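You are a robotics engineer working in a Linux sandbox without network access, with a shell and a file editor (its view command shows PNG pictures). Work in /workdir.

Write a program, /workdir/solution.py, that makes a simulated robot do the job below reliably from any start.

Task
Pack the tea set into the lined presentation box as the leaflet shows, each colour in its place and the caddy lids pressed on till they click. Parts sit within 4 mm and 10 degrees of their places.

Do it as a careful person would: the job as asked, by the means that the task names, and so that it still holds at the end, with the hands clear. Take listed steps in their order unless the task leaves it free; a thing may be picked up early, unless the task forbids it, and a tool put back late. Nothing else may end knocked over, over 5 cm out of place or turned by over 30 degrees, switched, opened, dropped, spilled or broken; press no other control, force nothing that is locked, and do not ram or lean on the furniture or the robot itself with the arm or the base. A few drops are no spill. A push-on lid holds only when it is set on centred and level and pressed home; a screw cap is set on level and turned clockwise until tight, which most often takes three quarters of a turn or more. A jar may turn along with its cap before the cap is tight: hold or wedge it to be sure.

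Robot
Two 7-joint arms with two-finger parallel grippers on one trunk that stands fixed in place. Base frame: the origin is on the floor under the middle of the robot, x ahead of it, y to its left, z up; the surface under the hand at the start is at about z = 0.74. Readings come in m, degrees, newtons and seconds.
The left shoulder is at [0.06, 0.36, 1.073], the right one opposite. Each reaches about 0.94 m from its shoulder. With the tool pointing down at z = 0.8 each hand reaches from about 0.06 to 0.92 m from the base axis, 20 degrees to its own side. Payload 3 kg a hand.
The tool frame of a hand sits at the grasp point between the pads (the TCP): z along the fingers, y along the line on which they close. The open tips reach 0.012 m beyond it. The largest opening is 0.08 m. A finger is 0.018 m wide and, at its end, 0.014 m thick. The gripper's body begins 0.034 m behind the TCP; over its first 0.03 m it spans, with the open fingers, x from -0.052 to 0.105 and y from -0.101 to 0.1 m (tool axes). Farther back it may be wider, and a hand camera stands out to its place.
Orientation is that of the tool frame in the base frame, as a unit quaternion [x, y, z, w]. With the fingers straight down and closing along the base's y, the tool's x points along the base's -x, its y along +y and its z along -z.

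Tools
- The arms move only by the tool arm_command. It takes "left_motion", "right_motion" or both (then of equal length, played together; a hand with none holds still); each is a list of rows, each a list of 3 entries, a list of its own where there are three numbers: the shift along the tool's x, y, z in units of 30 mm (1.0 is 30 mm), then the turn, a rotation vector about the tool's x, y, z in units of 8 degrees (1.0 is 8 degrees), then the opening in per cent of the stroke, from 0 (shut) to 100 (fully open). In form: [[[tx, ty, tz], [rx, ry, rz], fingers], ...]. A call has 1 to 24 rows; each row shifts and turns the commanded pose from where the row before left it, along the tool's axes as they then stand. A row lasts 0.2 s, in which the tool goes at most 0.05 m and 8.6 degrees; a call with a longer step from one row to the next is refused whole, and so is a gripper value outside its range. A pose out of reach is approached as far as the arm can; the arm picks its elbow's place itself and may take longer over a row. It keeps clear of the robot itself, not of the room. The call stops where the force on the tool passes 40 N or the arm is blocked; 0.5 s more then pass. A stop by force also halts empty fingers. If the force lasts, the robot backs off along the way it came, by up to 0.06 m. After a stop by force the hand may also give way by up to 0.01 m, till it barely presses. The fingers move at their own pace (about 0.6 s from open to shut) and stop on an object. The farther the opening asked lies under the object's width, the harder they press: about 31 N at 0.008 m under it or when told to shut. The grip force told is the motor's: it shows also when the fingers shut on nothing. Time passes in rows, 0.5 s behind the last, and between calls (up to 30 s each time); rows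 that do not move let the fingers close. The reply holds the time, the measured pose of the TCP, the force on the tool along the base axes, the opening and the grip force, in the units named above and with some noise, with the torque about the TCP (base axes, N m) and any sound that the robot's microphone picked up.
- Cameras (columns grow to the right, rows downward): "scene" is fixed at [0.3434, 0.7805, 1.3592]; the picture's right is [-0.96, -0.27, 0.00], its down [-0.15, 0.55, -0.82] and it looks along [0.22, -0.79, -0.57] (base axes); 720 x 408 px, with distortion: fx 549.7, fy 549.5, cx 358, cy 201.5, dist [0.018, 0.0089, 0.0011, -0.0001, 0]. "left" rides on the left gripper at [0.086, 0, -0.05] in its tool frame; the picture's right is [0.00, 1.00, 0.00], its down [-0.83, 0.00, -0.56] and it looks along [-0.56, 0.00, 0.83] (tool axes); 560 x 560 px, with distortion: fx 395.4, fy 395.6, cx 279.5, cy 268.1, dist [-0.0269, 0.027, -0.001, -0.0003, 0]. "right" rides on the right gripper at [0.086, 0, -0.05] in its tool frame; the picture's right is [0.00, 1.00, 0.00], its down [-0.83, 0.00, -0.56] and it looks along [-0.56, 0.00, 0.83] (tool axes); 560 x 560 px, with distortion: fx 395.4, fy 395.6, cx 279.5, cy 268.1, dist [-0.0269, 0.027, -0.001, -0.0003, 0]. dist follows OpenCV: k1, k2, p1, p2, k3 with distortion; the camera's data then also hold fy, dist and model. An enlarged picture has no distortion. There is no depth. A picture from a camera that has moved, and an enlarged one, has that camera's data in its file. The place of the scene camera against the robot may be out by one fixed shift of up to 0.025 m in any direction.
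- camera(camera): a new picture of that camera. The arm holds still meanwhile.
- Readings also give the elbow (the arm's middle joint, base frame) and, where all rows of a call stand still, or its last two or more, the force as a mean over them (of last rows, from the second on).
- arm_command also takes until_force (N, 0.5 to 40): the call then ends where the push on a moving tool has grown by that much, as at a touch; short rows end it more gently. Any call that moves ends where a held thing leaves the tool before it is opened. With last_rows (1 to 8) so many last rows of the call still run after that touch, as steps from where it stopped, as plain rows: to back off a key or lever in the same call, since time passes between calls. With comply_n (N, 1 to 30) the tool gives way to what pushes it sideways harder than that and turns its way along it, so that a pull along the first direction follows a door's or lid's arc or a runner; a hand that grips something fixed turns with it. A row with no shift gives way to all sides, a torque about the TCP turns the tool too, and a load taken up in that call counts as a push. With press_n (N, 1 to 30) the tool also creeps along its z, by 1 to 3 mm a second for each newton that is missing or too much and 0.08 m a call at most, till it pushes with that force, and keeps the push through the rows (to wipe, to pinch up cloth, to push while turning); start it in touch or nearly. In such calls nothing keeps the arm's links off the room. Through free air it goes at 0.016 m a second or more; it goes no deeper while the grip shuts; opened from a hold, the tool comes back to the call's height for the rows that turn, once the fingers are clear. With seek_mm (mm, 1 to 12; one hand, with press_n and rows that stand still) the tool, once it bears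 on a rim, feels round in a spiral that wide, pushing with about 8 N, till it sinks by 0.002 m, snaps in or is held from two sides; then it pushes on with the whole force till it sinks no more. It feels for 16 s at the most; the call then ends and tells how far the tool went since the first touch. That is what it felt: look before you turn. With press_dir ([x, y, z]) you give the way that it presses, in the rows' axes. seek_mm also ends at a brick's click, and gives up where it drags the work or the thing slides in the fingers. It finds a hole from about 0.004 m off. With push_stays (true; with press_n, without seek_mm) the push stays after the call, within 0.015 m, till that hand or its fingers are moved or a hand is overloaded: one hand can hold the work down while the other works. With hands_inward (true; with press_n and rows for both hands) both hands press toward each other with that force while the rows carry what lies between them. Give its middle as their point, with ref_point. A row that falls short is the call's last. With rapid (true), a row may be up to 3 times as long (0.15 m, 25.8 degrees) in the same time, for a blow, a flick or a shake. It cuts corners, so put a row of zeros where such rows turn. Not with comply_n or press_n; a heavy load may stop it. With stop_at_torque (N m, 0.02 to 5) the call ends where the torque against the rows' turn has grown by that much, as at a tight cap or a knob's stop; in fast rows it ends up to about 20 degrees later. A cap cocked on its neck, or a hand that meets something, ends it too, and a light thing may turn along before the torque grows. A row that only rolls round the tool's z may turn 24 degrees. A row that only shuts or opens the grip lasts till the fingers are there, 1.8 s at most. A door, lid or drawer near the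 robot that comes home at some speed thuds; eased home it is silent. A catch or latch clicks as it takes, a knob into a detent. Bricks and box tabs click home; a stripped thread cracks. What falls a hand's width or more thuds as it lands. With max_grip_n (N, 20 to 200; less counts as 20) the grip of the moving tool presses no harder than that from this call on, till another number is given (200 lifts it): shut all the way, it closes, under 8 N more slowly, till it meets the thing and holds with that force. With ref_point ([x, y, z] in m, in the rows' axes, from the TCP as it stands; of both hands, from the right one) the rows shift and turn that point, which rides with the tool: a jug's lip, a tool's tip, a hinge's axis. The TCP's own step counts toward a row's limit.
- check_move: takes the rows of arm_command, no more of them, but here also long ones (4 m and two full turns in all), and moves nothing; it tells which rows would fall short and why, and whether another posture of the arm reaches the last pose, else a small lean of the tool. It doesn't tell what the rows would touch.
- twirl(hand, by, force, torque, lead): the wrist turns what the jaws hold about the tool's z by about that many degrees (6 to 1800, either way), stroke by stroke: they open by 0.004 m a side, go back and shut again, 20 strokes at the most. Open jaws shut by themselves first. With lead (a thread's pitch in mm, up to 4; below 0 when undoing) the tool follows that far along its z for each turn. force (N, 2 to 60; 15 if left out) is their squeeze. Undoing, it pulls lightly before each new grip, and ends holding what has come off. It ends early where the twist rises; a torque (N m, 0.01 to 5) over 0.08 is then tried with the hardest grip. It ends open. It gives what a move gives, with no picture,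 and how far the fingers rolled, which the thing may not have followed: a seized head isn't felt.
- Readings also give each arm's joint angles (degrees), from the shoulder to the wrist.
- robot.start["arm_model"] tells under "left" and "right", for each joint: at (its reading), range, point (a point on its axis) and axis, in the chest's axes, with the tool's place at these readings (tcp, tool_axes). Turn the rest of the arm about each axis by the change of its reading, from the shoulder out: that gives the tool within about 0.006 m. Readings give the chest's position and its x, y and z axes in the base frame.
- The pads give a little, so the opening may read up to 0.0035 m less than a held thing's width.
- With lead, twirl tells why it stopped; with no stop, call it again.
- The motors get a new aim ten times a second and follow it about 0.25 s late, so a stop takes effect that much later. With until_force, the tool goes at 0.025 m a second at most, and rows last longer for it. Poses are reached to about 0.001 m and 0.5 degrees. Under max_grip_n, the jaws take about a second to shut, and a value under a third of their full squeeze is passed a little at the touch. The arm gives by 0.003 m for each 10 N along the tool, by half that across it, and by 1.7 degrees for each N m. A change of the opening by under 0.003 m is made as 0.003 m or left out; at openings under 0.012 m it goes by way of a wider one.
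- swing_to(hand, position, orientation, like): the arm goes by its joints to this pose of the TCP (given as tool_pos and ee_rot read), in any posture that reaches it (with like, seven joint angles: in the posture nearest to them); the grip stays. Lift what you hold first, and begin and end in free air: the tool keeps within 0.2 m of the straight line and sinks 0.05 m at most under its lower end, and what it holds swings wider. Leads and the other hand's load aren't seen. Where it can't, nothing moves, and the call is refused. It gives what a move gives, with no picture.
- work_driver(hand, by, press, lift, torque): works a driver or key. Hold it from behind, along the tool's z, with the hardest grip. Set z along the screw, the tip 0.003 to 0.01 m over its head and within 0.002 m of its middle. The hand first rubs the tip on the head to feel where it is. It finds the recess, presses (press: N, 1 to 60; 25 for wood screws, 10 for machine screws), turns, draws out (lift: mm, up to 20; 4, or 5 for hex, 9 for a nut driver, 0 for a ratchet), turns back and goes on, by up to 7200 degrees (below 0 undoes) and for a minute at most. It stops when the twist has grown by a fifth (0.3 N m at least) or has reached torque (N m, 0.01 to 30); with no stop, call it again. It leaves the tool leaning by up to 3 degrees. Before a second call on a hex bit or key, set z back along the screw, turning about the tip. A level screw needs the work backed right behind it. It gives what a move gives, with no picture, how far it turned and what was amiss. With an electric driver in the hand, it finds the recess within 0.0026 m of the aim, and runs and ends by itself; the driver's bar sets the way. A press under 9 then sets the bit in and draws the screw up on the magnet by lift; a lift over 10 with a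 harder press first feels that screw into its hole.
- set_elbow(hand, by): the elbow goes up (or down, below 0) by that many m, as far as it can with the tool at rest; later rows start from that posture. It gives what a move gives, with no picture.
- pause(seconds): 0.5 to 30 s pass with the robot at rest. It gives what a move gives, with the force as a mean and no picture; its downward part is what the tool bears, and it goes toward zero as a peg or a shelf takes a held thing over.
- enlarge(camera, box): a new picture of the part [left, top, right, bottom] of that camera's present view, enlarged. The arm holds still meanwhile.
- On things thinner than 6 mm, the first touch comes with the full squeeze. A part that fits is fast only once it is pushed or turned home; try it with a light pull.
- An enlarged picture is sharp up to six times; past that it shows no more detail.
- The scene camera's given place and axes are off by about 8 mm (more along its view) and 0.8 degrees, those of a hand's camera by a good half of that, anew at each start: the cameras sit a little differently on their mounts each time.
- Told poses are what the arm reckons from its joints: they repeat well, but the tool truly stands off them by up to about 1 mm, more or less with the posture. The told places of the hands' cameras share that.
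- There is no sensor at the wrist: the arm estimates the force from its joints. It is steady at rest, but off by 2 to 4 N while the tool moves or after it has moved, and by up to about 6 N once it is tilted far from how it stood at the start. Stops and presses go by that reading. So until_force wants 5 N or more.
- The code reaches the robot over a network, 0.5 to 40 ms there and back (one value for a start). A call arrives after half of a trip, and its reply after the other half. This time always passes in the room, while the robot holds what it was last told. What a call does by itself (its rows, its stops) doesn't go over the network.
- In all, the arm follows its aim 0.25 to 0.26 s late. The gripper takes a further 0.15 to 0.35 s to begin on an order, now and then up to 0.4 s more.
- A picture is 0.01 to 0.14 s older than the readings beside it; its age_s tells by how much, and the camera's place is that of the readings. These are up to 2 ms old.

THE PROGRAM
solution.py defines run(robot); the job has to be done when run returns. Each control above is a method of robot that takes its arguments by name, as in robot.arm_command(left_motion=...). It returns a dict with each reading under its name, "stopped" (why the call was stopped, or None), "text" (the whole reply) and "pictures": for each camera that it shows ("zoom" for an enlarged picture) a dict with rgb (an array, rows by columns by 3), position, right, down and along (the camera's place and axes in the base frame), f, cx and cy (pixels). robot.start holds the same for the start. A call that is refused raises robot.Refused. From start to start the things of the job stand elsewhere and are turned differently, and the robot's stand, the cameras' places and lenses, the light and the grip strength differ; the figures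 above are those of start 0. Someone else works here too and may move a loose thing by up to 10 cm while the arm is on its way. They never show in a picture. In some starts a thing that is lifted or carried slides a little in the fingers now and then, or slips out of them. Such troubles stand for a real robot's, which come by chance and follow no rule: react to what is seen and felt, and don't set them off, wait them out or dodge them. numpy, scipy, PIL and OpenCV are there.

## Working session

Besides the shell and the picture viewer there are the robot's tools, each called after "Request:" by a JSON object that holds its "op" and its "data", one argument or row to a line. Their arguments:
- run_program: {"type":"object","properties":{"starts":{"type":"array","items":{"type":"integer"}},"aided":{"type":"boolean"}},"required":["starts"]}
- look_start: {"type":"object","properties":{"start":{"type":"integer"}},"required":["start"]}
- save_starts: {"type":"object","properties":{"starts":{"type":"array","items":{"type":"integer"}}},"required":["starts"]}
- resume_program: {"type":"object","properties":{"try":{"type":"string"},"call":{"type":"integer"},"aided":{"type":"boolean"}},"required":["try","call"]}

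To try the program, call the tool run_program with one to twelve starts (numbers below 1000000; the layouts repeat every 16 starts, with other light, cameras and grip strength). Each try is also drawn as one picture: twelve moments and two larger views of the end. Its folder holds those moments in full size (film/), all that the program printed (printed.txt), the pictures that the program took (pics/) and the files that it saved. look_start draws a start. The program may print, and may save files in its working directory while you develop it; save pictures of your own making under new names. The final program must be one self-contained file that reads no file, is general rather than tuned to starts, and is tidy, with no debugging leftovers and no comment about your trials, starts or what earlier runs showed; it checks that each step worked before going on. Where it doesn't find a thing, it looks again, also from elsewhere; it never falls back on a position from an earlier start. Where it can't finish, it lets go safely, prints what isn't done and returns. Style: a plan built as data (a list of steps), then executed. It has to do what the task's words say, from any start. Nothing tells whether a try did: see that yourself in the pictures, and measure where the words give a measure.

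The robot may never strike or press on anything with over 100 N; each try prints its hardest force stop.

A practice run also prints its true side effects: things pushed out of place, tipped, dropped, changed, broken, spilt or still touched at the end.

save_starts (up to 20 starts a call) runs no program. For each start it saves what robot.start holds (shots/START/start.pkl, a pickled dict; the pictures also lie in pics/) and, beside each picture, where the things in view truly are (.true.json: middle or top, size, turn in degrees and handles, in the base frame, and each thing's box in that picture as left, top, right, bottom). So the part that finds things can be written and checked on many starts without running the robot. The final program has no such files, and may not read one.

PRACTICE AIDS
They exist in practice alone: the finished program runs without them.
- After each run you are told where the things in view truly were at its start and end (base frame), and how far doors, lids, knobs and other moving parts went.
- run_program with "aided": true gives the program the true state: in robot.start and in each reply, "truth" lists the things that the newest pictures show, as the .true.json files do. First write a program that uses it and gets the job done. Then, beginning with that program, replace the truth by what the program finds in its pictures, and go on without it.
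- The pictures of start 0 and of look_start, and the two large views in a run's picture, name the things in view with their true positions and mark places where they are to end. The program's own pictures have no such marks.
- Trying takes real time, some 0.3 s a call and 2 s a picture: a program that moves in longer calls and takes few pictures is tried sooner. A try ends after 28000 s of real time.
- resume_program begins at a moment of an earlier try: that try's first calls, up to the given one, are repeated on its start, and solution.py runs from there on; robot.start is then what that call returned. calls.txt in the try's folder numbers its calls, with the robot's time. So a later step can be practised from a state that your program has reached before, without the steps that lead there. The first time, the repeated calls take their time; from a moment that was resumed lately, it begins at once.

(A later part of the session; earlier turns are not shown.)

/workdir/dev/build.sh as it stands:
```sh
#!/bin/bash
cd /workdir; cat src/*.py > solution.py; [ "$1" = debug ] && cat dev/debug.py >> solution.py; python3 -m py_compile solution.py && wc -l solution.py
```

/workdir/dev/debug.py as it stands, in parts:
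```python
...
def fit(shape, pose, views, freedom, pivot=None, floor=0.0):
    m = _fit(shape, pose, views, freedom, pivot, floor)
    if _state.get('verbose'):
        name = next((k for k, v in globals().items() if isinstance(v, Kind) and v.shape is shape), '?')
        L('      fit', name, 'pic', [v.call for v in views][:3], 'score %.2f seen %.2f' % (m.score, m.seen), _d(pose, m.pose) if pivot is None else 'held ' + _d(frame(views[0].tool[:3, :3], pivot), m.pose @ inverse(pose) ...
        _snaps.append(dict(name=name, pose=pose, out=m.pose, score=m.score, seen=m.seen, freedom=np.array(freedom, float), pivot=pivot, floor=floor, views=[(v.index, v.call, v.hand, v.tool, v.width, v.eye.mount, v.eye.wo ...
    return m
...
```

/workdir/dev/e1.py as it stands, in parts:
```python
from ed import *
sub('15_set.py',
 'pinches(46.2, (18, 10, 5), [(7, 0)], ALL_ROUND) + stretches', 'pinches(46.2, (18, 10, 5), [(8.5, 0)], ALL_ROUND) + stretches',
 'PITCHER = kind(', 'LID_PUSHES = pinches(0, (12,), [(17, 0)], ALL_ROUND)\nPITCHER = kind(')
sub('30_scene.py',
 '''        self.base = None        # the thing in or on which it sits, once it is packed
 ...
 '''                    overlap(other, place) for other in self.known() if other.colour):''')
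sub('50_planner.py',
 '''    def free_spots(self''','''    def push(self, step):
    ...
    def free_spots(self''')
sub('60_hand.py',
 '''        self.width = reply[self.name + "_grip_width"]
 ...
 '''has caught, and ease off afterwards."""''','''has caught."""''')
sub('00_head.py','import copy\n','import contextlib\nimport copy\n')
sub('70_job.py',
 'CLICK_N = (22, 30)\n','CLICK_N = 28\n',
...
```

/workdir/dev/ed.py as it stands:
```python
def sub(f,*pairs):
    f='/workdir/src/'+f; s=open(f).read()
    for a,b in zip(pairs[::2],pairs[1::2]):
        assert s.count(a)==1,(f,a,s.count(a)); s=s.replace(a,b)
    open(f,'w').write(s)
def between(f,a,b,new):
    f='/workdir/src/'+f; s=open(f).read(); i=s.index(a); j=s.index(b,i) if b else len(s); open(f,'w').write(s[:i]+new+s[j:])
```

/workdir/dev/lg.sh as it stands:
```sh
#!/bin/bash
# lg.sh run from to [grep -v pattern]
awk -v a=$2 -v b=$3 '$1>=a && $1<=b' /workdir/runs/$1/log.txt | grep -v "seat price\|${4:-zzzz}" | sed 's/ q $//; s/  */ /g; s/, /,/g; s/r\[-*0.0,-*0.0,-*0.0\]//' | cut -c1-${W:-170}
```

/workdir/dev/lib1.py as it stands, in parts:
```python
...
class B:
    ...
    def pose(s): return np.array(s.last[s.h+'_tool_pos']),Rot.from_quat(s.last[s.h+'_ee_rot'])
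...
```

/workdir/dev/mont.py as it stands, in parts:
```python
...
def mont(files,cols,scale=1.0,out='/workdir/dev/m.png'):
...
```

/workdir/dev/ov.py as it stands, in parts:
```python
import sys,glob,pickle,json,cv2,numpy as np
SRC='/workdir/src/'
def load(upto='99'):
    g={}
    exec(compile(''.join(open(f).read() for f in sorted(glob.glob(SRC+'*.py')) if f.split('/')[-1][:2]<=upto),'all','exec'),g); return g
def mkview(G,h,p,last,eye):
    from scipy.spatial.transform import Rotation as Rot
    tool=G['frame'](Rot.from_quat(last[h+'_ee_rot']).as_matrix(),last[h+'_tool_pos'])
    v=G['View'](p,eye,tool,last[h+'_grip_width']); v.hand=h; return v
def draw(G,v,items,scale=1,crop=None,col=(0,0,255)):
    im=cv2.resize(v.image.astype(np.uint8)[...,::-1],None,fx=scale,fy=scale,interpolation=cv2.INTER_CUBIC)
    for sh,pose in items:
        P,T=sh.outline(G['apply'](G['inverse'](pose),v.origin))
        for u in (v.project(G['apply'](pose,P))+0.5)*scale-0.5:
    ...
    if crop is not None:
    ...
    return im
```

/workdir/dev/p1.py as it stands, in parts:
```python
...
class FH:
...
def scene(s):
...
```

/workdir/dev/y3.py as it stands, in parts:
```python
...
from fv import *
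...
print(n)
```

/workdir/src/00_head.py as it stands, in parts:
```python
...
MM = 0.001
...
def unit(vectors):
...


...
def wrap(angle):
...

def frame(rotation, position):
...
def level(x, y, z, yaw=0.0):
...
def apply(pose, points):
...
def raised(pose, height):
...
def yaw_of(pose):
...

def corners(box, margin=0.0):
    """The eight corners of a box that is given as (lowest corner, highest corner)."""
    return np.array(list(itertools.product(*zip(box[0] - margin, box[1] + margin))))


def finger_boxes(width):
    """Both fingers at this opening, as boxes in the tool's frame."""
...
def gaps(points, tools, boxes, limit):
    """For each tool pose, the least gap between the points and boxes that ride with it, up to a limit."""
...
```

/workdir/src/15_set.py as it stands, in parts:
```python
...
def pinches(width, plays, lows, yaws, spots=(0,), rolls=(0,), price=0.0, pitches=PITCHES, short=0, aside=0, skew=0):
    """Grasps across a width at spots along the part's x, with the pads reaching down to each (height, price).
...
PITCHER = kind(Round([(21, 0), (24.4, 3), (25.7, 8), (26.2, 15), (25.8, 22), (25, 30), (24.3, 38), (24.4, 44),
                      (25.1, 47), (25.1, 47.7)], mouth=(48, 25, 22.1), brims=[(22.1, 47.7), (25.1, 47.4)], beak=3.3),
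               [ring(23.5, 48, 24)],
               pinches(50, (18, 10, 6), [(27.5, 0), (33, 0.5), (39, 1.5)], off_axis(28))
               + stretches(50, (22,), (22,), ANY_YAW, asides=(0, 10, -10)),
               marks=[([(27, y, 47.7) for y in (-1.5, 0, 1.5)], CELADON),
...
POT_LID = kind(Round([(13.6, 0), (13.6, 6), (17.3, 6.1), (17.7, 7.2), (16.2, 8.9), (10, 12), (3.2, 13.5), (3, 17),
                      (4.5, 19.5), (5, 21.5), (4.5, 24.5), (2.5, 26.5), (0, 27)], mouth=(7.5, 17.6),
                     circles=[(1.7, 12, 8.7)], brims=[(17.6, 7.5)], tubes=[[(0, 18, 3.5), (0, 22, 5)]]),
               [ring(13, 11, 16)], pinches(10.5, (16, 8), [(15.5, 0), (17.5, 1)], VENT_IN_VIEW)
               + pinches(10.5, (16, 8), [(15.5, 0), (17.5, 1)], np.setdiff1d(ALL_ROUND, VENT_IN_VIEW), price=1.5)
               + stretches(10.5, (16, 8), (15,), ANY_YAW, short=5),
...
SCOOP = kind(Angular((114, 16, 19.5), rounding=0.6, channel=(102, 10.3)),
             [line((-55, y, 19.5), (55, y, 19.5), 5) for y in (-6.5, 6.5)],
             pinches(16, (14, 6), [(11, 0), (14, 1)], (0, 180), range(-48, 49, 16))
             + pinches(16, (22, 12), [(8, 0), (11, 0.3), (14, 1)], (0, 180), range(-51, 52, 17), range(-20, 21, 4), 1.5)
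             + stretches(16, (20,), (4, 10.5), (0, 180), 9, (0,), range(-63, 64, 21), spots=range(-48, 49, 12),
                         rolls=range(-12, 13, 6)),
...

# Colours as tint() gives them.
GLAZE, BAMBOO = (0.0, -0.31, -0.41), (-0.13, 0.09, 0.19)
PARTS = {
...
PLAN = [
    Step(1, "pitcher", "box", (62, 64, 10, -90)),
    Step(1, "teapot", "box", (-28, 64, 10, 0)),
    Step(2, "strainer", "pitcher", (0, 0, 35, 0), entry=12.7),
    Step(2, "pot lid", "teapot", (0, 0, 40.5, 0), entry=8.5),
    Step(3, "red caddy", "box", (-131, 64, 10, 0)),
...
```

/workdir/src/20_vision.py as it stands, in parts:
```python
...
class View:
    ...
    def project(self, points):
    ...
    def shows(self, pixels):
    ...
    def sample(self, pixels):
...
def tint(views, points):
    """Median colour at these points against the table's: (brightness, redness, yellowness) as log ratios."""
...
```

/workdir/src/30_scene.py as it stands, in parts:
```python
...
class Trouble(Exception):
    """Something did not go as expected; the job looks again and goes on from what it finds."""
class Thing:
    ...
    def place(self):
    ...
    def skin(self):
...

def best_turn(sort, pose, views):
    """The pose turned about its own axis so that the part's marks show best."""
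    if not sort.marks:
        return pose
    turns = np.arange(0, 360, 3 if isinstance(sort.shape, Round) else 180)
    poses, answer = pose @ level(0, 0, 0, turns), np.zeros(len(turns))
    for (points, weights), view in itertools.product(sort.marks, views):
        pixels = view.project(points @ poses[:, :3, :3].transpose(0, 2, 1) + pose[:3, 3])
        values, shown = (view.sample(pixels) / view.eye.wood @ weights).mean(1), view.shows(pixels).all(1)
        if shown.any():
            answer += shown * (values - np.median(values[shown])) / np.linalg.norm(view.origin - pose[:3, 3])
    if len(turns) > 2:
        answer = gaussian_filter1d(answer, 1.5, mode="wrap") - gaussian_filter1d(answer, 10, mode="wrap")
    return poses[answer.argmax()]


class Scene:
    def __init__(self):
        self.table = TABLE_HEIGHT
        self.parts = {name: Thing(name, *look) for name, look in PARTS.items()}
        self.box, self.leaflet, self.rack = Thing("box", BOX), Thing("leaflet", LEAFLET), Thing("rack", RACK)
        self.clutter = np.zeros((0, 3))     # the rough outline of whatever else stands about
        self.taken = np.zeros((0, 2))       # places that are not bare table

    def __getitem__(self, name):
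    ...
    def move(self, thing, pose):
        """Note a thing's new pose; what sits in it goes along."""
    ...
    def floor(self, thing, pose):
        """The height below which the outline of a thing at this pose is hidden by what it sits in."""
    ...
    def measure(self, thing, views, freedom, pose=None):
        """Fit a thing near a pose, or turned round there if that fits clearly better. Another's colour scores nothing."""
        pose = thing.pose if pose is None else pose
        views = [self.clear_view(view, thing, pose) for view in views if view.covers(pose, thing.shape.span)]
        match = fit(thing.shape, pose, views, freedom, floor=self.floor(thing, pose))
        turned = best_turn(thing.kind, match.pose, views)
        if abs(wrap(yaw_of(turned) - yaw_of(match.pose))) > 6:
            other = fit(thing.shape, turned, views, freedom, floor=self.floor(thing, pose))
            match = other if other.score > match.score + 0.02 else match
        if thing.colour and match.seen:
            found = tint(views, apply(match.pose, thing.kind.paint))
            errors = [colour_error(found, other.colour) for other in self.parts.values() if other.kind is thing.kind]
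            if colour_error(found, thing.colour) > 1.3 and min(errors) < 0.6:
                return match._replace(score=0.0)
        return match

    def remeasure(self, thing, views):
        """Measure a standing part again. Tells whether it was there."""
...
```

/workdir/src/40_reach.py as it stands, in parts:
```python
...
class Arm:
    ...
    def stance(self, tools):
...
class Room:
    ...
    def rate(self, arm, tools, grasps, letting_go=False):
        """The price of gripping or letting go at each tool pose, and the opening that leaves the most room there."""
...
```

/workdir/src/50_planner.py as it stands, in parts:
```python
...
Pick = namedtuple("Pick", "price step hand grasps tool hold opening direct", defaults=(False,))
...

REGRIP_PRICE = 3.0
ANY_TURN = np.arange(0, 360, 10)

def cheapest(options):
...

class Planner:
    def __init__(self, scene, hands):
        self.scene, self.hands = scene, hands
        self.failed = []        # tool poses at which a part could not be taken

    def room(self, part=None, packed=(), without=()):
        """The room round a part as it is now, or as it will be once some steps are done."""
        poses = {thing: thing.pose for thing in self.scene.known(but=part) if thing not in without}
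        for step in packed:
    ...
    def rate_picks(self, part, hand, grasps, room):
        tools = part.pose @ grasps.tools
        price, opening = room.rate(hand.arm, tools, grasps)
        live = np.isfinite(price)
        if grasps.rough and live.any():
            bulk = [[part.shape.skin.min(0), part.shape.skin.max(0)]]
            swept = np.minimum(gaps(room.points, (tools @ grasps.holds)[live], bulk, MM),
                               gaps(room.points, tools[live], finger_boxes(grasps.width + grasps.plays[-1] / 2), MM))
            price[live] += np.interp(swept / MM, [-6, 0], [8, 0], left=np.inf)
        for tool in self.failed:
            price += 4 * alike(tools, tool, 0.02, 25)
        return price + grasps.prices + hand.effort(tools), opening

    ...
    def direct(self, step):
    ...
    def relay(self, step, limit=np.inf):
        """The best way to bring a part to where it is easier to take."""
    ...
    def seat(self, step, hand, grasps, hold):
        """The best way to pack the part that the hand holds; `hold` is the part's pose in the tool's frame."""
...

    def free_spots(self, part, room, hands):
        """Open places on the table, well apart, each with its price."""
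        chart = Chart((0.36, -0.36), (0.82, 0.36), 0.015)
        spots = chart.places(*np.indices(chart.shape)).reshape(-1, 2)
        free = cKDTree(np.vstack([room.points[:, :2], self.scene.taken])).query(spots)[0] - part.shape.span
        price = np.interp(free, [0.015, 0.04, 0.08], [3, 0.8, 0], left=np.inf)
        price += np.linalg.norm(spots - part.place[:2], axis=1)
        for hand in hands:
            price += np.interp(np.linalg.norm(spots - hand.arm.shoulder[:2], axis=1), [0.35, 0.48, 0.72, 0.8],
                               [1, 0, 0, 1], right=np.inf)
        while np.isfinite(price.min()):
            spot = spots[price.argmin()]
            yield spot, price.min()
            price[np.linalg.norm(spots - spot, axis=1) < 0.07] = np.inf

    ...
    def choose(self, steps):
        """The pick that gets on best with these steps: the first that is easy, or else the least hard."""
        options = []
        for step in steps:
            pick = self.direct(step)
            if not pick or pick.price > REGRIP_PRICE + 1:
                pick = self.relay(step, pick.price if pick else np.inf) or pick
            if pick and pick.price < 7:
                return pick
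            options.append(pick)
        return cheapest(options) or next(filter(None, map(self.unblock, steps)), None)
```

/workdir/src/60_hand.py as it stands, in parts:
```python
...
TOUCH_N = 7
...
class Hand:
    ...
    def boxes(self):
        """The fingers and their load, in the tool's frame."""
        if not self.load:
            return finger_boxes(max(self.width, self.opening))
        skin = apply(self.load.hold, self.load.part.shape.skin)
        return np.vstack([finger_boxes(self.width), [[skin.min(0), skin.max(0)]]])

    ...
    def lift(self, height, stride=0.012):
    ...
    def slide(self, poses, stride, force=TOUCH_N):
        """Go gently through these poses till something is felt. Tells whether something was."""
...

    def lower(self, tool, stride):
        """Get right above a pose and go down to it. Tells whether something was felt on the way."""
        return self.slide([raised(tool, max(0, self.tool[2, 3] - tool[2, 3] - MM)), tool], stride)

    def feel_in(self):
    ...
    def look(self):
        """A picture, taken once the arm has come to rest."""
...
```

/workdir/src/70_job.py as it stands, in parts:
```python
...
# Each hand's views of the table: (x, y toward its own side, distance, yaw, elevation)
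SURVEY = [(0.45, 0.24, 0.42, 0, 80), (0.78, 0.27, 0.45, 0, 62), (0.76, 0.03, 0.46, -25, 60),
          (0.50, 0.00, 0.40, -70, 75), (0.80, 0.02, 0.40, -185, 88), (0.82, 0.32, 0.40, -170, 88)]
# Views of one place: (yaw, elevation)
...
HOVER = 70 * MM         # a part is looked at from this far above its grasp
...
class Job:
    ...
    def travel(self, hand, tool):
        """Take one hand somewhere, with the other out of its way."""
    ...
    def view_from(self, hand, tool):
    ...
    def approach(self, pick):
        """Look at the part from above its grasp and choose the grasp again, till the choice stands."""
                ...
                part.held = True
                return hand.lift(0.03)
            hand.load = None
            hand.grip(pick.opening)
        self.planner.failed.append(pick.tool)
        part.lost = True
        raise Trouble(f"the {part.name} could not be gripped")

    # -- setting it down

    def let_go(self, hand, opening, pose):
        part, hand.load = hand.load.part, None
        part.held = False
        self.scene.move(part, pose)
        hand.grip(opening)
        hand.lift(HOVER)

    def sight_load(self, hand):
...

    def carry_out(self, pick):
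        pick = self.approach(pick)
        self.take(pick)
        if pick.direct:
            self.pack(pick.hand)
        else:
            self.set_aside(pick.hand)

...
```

View /workdir/dev/a.png

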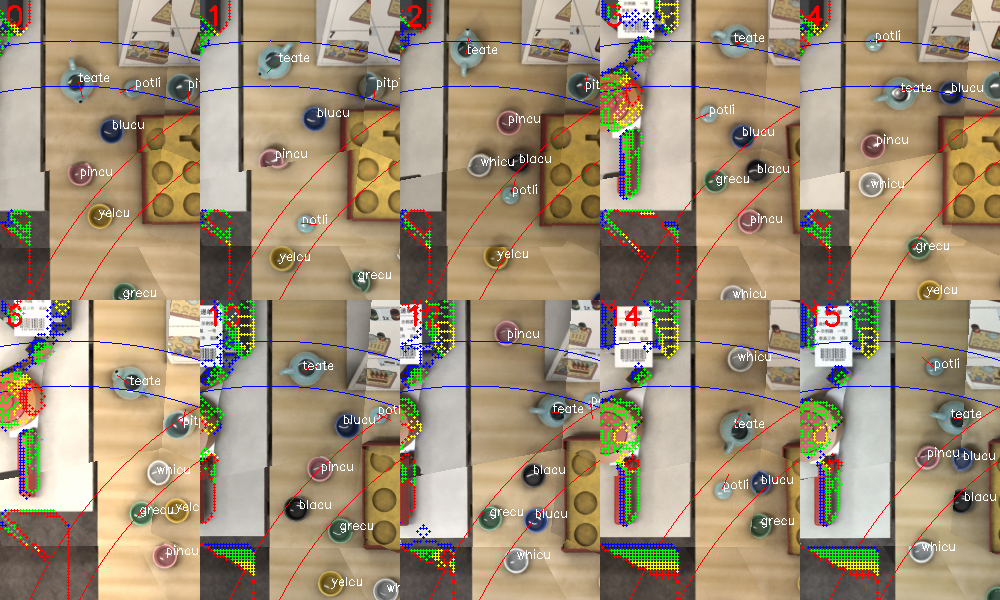

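```bash
cd /workdir/dev; export OMP_NUM_THREADS=1 OPENBLAS_NUM_THREADS=1
python3 - <<'E'
from ed import *
between('30_scene.py','def best_turn(','class Scene','''def best_turn(sort, pose, views, lead=0.0):
    """The pose turned about its own axis so that the part's marks show best, if that is better by the lead."""
    if not sort.marks or not views:
        return pose
    turns = np.arange(0, 360, 3 if isinstance(sort.shape, Round) else 180)
    poses, answer = pose @ level(0, 0, 0, turns), np.zeros(len(turns))
    shares = np.array([1 / np.linalg.norm(view.origin - pose[:3, 3]) for view in views])
    for (points, weights), (view, share) in itertools.product(sort.marks, zip(views, shares / shares.sum())):
        pixels = view.project(points @ poses[:, :3, :3].transpose(0, 2, 1) + pose[:3, 3])
        values, shown = (view.sample(pixels) / view.eye.wood @ weights).mean(1), view.shows(pixels).all(1)
        if shown.any():
            answer += share * shown * (values - np.median(values[shown]))
    if len(turns) > 2:
        answer = gaussian_filter1d(answer, 1.5, mode="wrap") - gaussian_filter1d(answer, 10, mode="wrap")
    return poses[answer.argmax()] if answer.max() > answer[0] + lead else pose


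''')
sub('30_scene.py',
'''        turned = best_turn(thing.kind, match.pose, views)
        if abs(wrap(yaw_of(turned) - yaw_of(match.pose))) > 6:
            other = fit(thing.shape, turned, views, freedom, floor=self.floor(thing, pose))
            match = other if other.score > match.score + 0.02 else match
''','''        lead, margin = (0.1, -0.04) if thing.kind in (PITCHER, POT_LID) else (0, 0.02)
        turned = best_turn(thing.kind, match.pose, views, lead)
        if abs(wrap(yaw_of(turned) - yaw_of(match.pose))) > 5:
            other = fit(thing.shape, turned, views, freedom, floor=self.floor(thing, pose))
            match = other if other.score > match.score + margin else match
'''.replace("thing.kind in (PITCHER, POT_LID)","thing.kind is PITCHER or thing.kind is POT_LID"),
'''"""Fit a thing near a pose, or turned round there if that fits clearly better. Another's colour scores nothing."""''',
'''"""Fit a thing near a pose, or turned round there if its marks say so. Another part's colour scores nothing."""''')
E
python3 y3.py 016_start16 016_start17 016_start18 016_start20 016_start21 016_start22 014_start19
(python3 p1.py 1 0 1 2 3 4 5 6 7 > /tmp/a.txt & python3 p1.py 1 8 9 10 11 12 13 14 15 > /tmp/b.txt; wait); cat /tmp/a.txt /tmp/b.txt | sed 's/  */ /g' | cut -c1-130 | grep -v "coaster . r seat [56]"
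```

```text
17 63 TEAPOT [-167. -167. -167. -167. -168.]
18 60 TEAPOT [ 10.  11. 177.  10.  15.]
18 62 TEAPOT [11. 11. 11. 11. 11.]
20 56 PITCHER [  4.   2.  -0. -60.   3.]
22 31 PITCHER [  2.   2. 168.   3.   3.]
138
layout 0 moves 22 worst 11.8 12s
 strainer l RELAY 11.8(put 0.9) pick [-180 -27 0] h27 o16 | put [390 -60 -80] o12 d0 z131 0.4s
 red caddy r RELAY 4.3(put 0.5) pick [0 0 0] h42 o18 | put [405 -60 0] o12 d0 z102 0.4s
 scoop r RELAY 11.2(put 0.6) pick [-92 -33 0] h26 o14 | put [482 -52 10] o12 d0 z178 1.2s
layout 1 moves 19 worst 7.0 12s
 teapot l seat 5.8(put 3.5) pick [-185 -14 0] h30 o16 | put [756 73 -50] o2 d0 z145 0.7s
 scoop r seat 7.0(put 2.5) pick [94 14 0] h25 o14 | put [ 613 -100 90] o6 d5 z152 0.4s
layout 2 moves 21 worst 11.6 6s
 strainer r RELAY 11.6(put 0.8) pick [200 -21 0] h27 o5 | put [450 -45 70] o12 d0 z126 0.5s
 teapot l RELAY 8.7(put 2.1) pick [-182 -21 0] h31 o16 | put [480 195 -46] o12 d0 z135 0.7s
 scoop r seat 5.9(put 2.4) pick [-102 -21 0] h25 o14 | put [602 0 90] o6 d5 z164 0.3s
 coaster 1 r seat 9.3(put 5.6) pick [-83 0 0] h50 o16 | put [672 -12 90] o2 d0 z150 0.2s
layout 3 moves 21 worst 36.6 11s
 teapot l RELAY 17.4(put 1.3) pick [-174 -40 5] h32 o17 rough | put [426 66 -58] o12 d0 z197 0.9s
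 coaster 1 r seat 9.2(put 5.5) pick [-82 0 0] h50 o16 | put [ 665 -110 93] o2 d0 z150 0.6s
 scoop r RELAY 36.6(put 0.6) pick [195 -32 6] h25 o64 rough | put [ 573 -360 0] o12 d0 z247 0.6s
layout 4 moves 22 worst 10.0 12s
 strainer r RELAY 10.0(put 0.8) pick [180 -27 0] h24 o16 | put [450 -60 60] o12 d0 z127 0.3s
 pitcher l RELAY 6.6(put 1.4) pick [-12 14 0] h41 o18 | put [ 375 15 -230] o12 d0 z134 1.0s
 pot lid l seat 9.2(put 4.1) pick [-187 -33 0] h30 o16 | put [ 744 78 -180] o12 d0 z177 0.6s
 red caddy r RELAY 4.1(put 0.3) pick [0 0 0] h42 o18 | put [465 -90 0] o12 d0 z102 0.5s
 scoop r seat 9.8(put 4.2) pick [86 21 0] h25 o14 | put [602 -96 90] o6 d5 z164 0.5s
layout 5 moves 19 worst 5.7 4s
layout 6 moves 19 worst 6.0 5s
 green caddy r seat 5.4(put 0.9) pick [180 -27 0] h52 o18 | put [ 377 -100 30] o12 d0 z170 0.2s
layout 7 moves 20 worst 16.8 30s
 red lid r seat 8.2(put 1.0) pick [ 50 -33 0] h23 o18 | put [696 30 110] o12 d0 z265 2.0s
 scoop r RELAY 16.8(put 0.9) pick [ 90 0 -16] h23 o12 rough | put [324 15 0] o12 d0 z128 2.5s
layout 8 moves 20 worst 20.7 28s
 scoop r RELAY 20.7(put 0.5) pick [136 -27 0] h25 o62 rough | put [374 -3 70] o12 d0 z171 1.9s
layout 9 moves 19 worst 7.0 4s
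 coaster 1 r seat 7.0(put 0.4) pick [172 -14 0] h54 o4 | put [622 37 180] o12 d0 z146 0.1s
layout 10 moves 19 worst 5.7 3s
layout 11 moves 22 worst 12.4 26s
 pitcher l RELAY 6.4(put 0.7) pick [-203 -27 0] h42 o18 | put [450 -30 -8] o12 d0 z163 1.7s
 pot lid l RELAY 5.7(put 0.7) pick [ 9 14 0] h29 o16 | put [ 465 -30 -190] o12 d0 z118 1.1s
 scoop r RELAY 12.4(put 0.5) pick [-84 -21 0] h22 o12 rough | put [ 591 -360 0] o12 d0 z121 1.5s
layout 12 moves 20 worst 14.8 8s
 pink cup l RELAY 14.8(put 0.7) pick [-160 -33 0] h29 o75 rough | put [746 259 -70] o12 d0 z181 0.4s
 coaster 1 r seat 8.5(put 1.9) pick [166 -14 0] h54 o10 | put [622 -61 0] o2 d0 z166 0.3s
layout 13 moves 19 worst 5.5 4s
layout 14 moves 20 worst 15.2 37s
 white cup l seat 6.2(put 3.9) pick [-30 21 0] h32 o18 | put [ 612 86 -140] o2 d0 z149 0.2s
 coaster 1 r seat 10.6(put 5.6) pick [-92 7 0] h51 o16 | put [ 622 -104 92] o2 d0 z152 3.2s
 scoop r RELAY 15.2(put 0.8) pick [100 0 -16] h23 o12 rough | put [ 544 -332 -50] o12 d0 z108 2.6s
layout 15 moves 19 worst 17.4 23s
 scoop r seat 17.4(put 2.2) pick [186 0 0] h23 o14 | put [ 552 -148 90] o6 d5 z243 1.8s
```

```bash
cd /workdir/dev; export OMP_NUM_THREADS=1 OPENBLAS_NUM_THREADS=1; python3 -c "
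import cv2; from mont import mont
mont([cv2.resize(cv2.imread('m%d.png'%s)[:220,240:540],None,fx=1.3,fy=1.3) for s in (3,15,8,7,14,11)],3,1,'a.png')
from p1 import *
for s in (3,15,8,7,14,11):
    S=scene(s); print(s,S['scoop'].place[:2].round(3),round(yaw_of(S['scoop'].pose)),'leaf',S.leaflet.place[:2].round(3),'rack',S.rack.place[:2].round(3))
"; cat q3.py | head -30
```

```text
3 [ 0.946 -0.347] 78 leaf [ 0.892 -0.051] rack [ 0.784 -0.321]
15 [ 0.629 -0.442] 6 leaf [ 0.841 -0.049] rack [ 0.709 -0.308]
8 [ 0.81  -0.166] -86 leaf [ 0.848 -0.015] rack [ 0.632 -0.289]
7 [ 0.8   -0.251] -90 leaf [ 0.848 -0.12 ] rack [ 0.67  -0.348]
14 [ 0.785 -0.213] -80 leaf [ 0.841 -0.049] rack [ 0.734 -0.341]
11 [ 0.831 -0.231] -84 leaf [ 0.892 -0.051] rack [ 0.764 -0.29 ]
from p1 import *
S=scene(3)
def test(name,hn,cands):
    h=FH(hn); P=Planner(S,[h]); part=S[name]; room=P.room(part); rows=[]; sk=part.skin()
    for g,tag in cands:
        T=part.pose@g.tools; st=h.arm.strain(T); ok=np.isfinite(st); O=g.width+g.plays[-1]
        if not ok.any(): continue
        T=T[ok]; st=st[ok]; fb=finger_boxes(O)
        b=room.gap(T,HAND_BOXES,.01); f=room.gap(T,fb,.01); c=gaps(room.clutter,T,[*HAND_BOXES,*fb],.02)
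        own=gaps(sk,T,[*fb,*HAND_BOXES],.01)
        for k in range(len(T)):
            w,sw,be,tw=h.arm.posture(T[k])
            rows.append((st[k]+crowding(b[k])+crowding(f[k])+crowding(own[k]),h.arm.stance(T[k]).round(3).tolist(),tag,'O%.0f strain %.1f span %.4f sw %.0f be %.0f tw %.0f body %.1f fing %.1f own %.1f clut %.0f'%(O*1e3,st[k],np.linalg.norm(w),sw,be,tw,b[k]*1e3,f[k]*1e3,own[k]*1e3,c[k]*1e3)))
    print(name,part.place,yaw_of(part.pose),sum(np.isfinite(r[0]) for r in rows))
    for r in sorted(rows,key=lambda r:r[0])[:12]: print('  %.1f'%(r[0]),*r[1:])
def tea():
    for pitch,roll,aside,low in itertools.product((-30,-33,-36,-39,-42,-45),(-15,-10,-5,0,5,10,15),(0,2,-2),(12,17,21)):
        yield pinches(63.2,(18,),[(low,0)],off_axis(22),rolls=(roll,),pitches=(pitch,),short=11,aside=aside)[0],'aside %d low %d'%(aside,low)
def sc():
    for pitch,skew,short,aside,low in itertools.product((-27,-33,-39),(-63,-56,-49,-42,42,49,56,63),(0,5,10),(0,),(4,9,12)):
        yield pinches(16,(64,),[(low,0)],(0,180),spots=range(-52,53,13),rolls=(-12,-9,-6,0,6,9,12),pitches=(pitch,),short=short,aside=aside,skew=skew)[0],'skew %d short %d low %d'%(skew,short,low)
test('teapot','left',tea()); test('scoop','right',sc()); print(S.leaflet.place)
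```

View /workdir/dev/a.png

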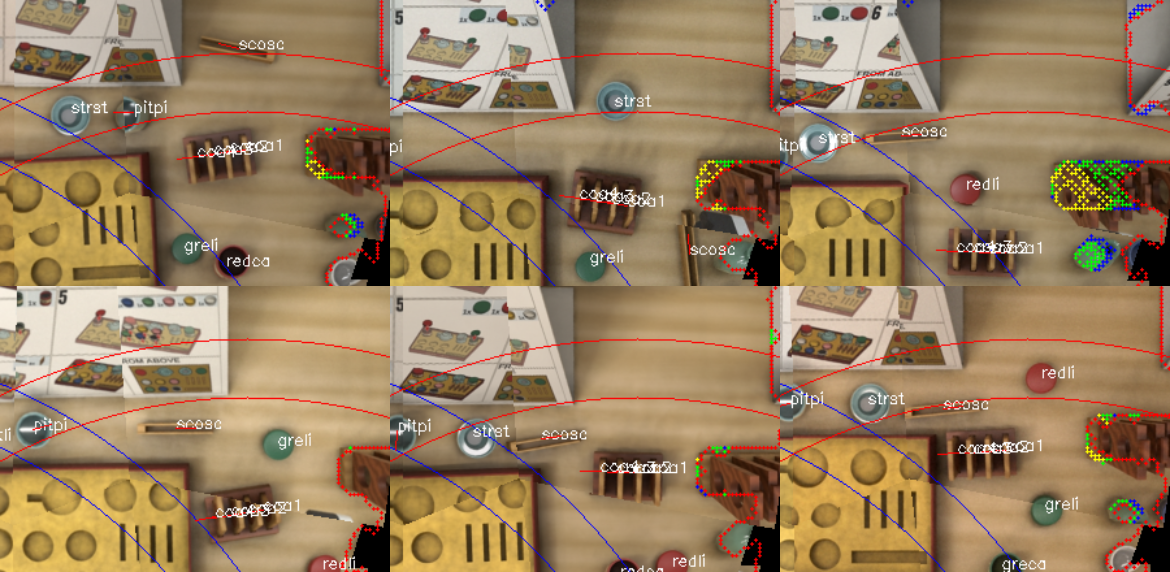

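```bash
cd /workdir/dev; grep -n "scoop" ../runs/014_start19/log.txt | head -12 | cut -c1-170; n=$(grep "final scoop" ../runs/014_start19/log.txt | head -1 | awk '{print $1}'); W=150 ./lg.sh 014_start19 $((n-1)) $((n+10)) "fit BOX" | head -24
```

```text
473: 335  643.0 == CHOOSE scoop right RELAY price 24.9 [0.932, -0.372, 0.764] [195.0, -27.0, 6.0] open 80.0 rough 0.5s
476: 338  651.1   final scoop right RELAY price 23.8 [0.932, -0.372, 0.764] [195.0, -27.0, 6.0] open 80.0 rough 0.4s
481: 342  659.5 !! TROUBLE the scoop was not gripped
487: 345  663.9 STOCK 1s table 0.74 lost ['scoop'] box [0.6689, -0.0465, 0.74]
504: 373  708.1 == CHOOSE scoop left RELAY price 20.9 [0.765, 0.031, 0.784] [-87.0, 7.0, -4.0] open 28.0 rough 2.9s
508: 377  728.9 !! TROUBLE the scoop is not where it was
 337 651.1 r move n31 z 94.0 err [1.3,1.1,-0.4] 0.1deg w 79.7 F [-0.2,0.9,-0.2] q [-18.0,77.0,36.0,46.0,-44.0,38.0,-182.0]
 338 651.1 fit SCOOP pic [338] score 0.91 seen 1.00 d[-0.0,-0.3,0.0] r[0.0,0.0,-0.1]
 338 651.1 final scoop right RELAY price 23.8 [0.932,-0.372,0.764] [195.0,-27.0,6.0] open 80.0 rough 0.4s
 339 653.9 r feel n10 z 51.3 err [-0.2,-0.1,0.9] 0.2deg w 79.7 F [-0.8,-0.7,-0.3]
 340 656.4 r feel n10 z 24.4 err [0.2,0.1,-0.0] 0.3deg w 79.7 F [-1.7,0.4,-0.2]
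 341 658.2 r move n1 z 24.2 err [-0.1,0.2,-0.2] 0.0deg w 0.0 F [-2.0,1.0,-0.4]
 342 659.5 r move n1 z 24.2 err [-0.1,0.0,0.0] 0.0deg w 80.0 F [-2.1,1.0,-0.4]
 342 659.5 !! TROUBLE the scoop was not gripped
 343 662.0 r move n10 z 119.7 err [0.0,-0.5,-0.3] 0.0deg w 80.0 F [-0.9,0.5,-0.9] q [-20.0,75.0,39.0,49.0,-48.0,40.0,-180.0]
 344 663.9 r move n7 z 243.8 err [-0.0,-0.4,0.7] 0.3deg w 80.0 F [-0.6,0.3,0.4]
 345 663.9 STOCK 0s table 0.74 lost [] box [0.6689,-0.0465,0.74]
 345 663.9 STOCK 1s table 0.74 lost ['scoop'] box [0.6689,-0.0465,0.74]
 347 671.7 r move n26 z 338.2 err [-0.2,-0.8,-1.8] 0.0deg w 80.0 F [-1.2,1.1,-0.4] q [-36.0,-40.0,16.0,153.0,11.0,66.0,-29.0]
 348 673.8 l move n8 z 332.6 err [1.2,-0.3,-0.2] 0.3deg w 80.0 F [-1.9,0.2,-0.8]
```

```bash
cd /workdir/dev; export OMP_NUM_THREADS=1 OPENBLAS_NUM_THREADS=1
python3 - <<'E'
from ed import *
sub('15_set.py',
'''range(-63, 64, 21), spots=range(-48, 49, 12),''','''range(-40, 41, 20), spots=range(-36, 37, 12),''',
'''
# Colours as tint() gives them.''','''SCOOP_RAKES = pinches(0, (12,), [(15, 0)], (90, 270), range(-28, 43, 7), pitches=(-30, -35, -40, -45), short=1)

# Colours as tint() gives them.''')
sub('50_planner.py',
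'''    def free_spots(self''','''    def rake(self, step):
        """The best way to draw the scoop nearer, with the tips of the shut fingers in its channel."""
        scoop, options = self.scene[step.part], []
        room = self.room(scoop)
        for rakes, hand in itertools.product(SCOOP_RAKES, self.hands) if scoop.kind is SCOOP else ():
            tools = scoop.pose @ rakes.tools
            price = RAKE_PRICE + self.rate_picks(scoop, hand, rakes, room)[0]
            price += room.rate(hand.arm, raking(tools) @ tools, rakes)[0]
            for k in np.flatnonzero(np.isfinite(price)):
                if gaps(room.points, [raking(tools[k]) @ scoop.pose], [scoop.shape.bulk], 0.02) > 0.01:
                    options.append(Pick(price[k], step, hand, rakes, tools[k], None, 0))
        return cheapest(options)

    def free_spots(self'''.replace("[raking(tools[k]) @ scoop.pose]","(raking(tools[k]) @ scoop.pose)[None]").replace("[scoop.shape.bulk]","[bounds(scoop.shape.skin)]"),
"REGRIP_PRICE = 3.0\n","REGRIP_PRICE, RAKE_PRICE = 3.0, 20.0\n",
'''class Planner:''','''def raking(tools):
    """The shift by which a hand that is laid far over draws a thing toward itself."""
    return frame(np.eye(3), -0.06 * unit(tools[..., :3, 2] * [1, 1, 0]))


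class Planner:''',
"            bulk = [[part.shape.skin.min(0), part.shape.skin.max(0)]]\n            swept = np.minimum(gaps(room.points, (tools @ grasps.holds)[live], bulk, MM),",
"            swept = np.minimum(gaps(room.points, (tools @ grasps.holds)[live], [bounds(part.shape.skin)], MM),",
"            options.append(pick)\n","            options += [pick, self.rake(step)]\n")
sub('00_head.py','''def corners(box''','''def bounds(points):
    return np.array([points.min(0), points.max(0)])


def corners(box''')
sub('60_hand.py','''        skin = apply(self.load.hold, self.load.part.shape.skin)
        return np.vstack([finger_boxes(self.width), [[skin.min(0), skin.max(0)]]])''','''        return np.vstack([finger_boxes(self.width), [bounds(apply(self.load.hold, self.load.part.shape.skin))]])''')
sub('70_job.py',
'''    # -- setting it down
''','''    def rake(self, pick):
        """Draw a part that lies too far out to be gripped nearer with the fingertips."""
        hand, part = pick.hand, self.scene[pick.step.part]
        hand.opening = 0
        there = self.scene.remeasure(part, [self.view_from(hand, raised(pick.tool, HOVER))])
        if not there or not (pick := self.planner.rake(pick.step)) or pick.hand is not hand:
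            raise Trouble(f"the {part.name} is not where it was")
        self.travel(hand, raised(pick.tool, 0.03))
        hand.lower(raised(pick.tool, 10 * MM), 5 * MM)
        hand.lower(raised(pick.tool, -3 * MM), MM, 5)
        start = hand.tool
        hand.slide([raking(start) @ start], 3 * MM, 12)
        self.scene.move(part, frame(np.eye(3), (hand.tool - start)[:3, 3] * [1, 1, 0]) @ part.pose)
        hand.lift(HOVER)
        self.scene.remeasure(part, [hand.look()])

    # -- setting it down
''',
'''    def carry_out(self, pick):
        pick = self.approach(pick)''','''    def carry_out(self, pick):
        if pick.hold is None:
            return self.rake(pick)
        pick = self.approach(pick)''',
'''SURVEY = [(0.45, 0.24, 0.42, 0, 80), (0.78''','''SURVEY = [(0.58, 0.48, 0.42, 0, 72), (0.45, 0.24, 0.42, 0, 80), (0.78''',
''' (0.76, 0.03, 0.46, -25, 60),
          (0.50, 0.00, 0.40, -70, 75), (0.80, 0.02, 0.40, -185, 88), (0.82, 0.32, 0.40, -170, 88)]''','''
          (0.76, 0.03, 0.46, -25, 60), (0.50, 0.00, 0.40, -70, 75), (0.80, 0.02, 0.40, -185, 88),
          (0.82, 0.32, 0.40, -170, 88)]''')
sub('60_hand.py','''    def lower(self, tool, stride):''','''    def lower(self, tool, stride, force=TOUCH_N):''',"tool], stride)\n","tool], stride, force)\n")
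E
python3 - <<'E'
from p1 import *
for s in (3,8,7,14,15,0):
    S=scene(s); H=[FH('left'),FH('right')]; P=Planner(S,H); st=next(x for x in PLAN if x.part=='scoop')
    for x in PLAN:
        if x is not st: S.move(S[x.part],S.seat(x)); S[x.part].base=S[x.base]
    for it in range(3):
        out=[]
        for nm,p in (('direct',P.direct(st)),('relay',P.relay(st)),('rake',P.rake(st))):
            if p: out.append('%s %.1f %s o%.0f'%(nm,p.price,p.hand.arm.stance(p.tool).round(3).tolist(),p.opening*1e3))
        print(s,' | '.join(out)); p=P.choose([st])
        if not p or p.hold is not None: break
        S.move(S['scoop'],raking(p.tool)@S['scoop'].pose)
E
```

```text
3 rake 30.6 [0.939, -0.375, 0.77, 168.306, -35.0, -0.0] o0
3 relay 12.1 [0.877, -0.385, 0.762, 78.306, -0.0, -8.0] o28
8 relay 21.6 [0.805, -0.172, 0.765, 133.927, -27.0, 0.0] o76
7 relay 17.1 [0.8, -0.302, 0.763, 90.029, 0.0, -16.0] o28
14 relay 15.6 [0.788, -0.23, 0.763, -80.272, 0.0, 16.0] o28
15 direct 17.5 [0.629, -0.442, 0.764, 5.676, -7.0, -0.0] o30 | relay 20.3 [0.629, -0.442, 0.763, 5.676, -0.0, 0.0] o30 | rake 55.2 [0.629, -0.443, 0.77, -84.324, -30.0, 0.0] o0
0 relay 11.6 [0.831, -0.163, 0.766, -91.67, -33.0, -0.0] o30
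```

```bash
cd /workdir; dev/build.sh debug
```

```text
2032 solution.py
```

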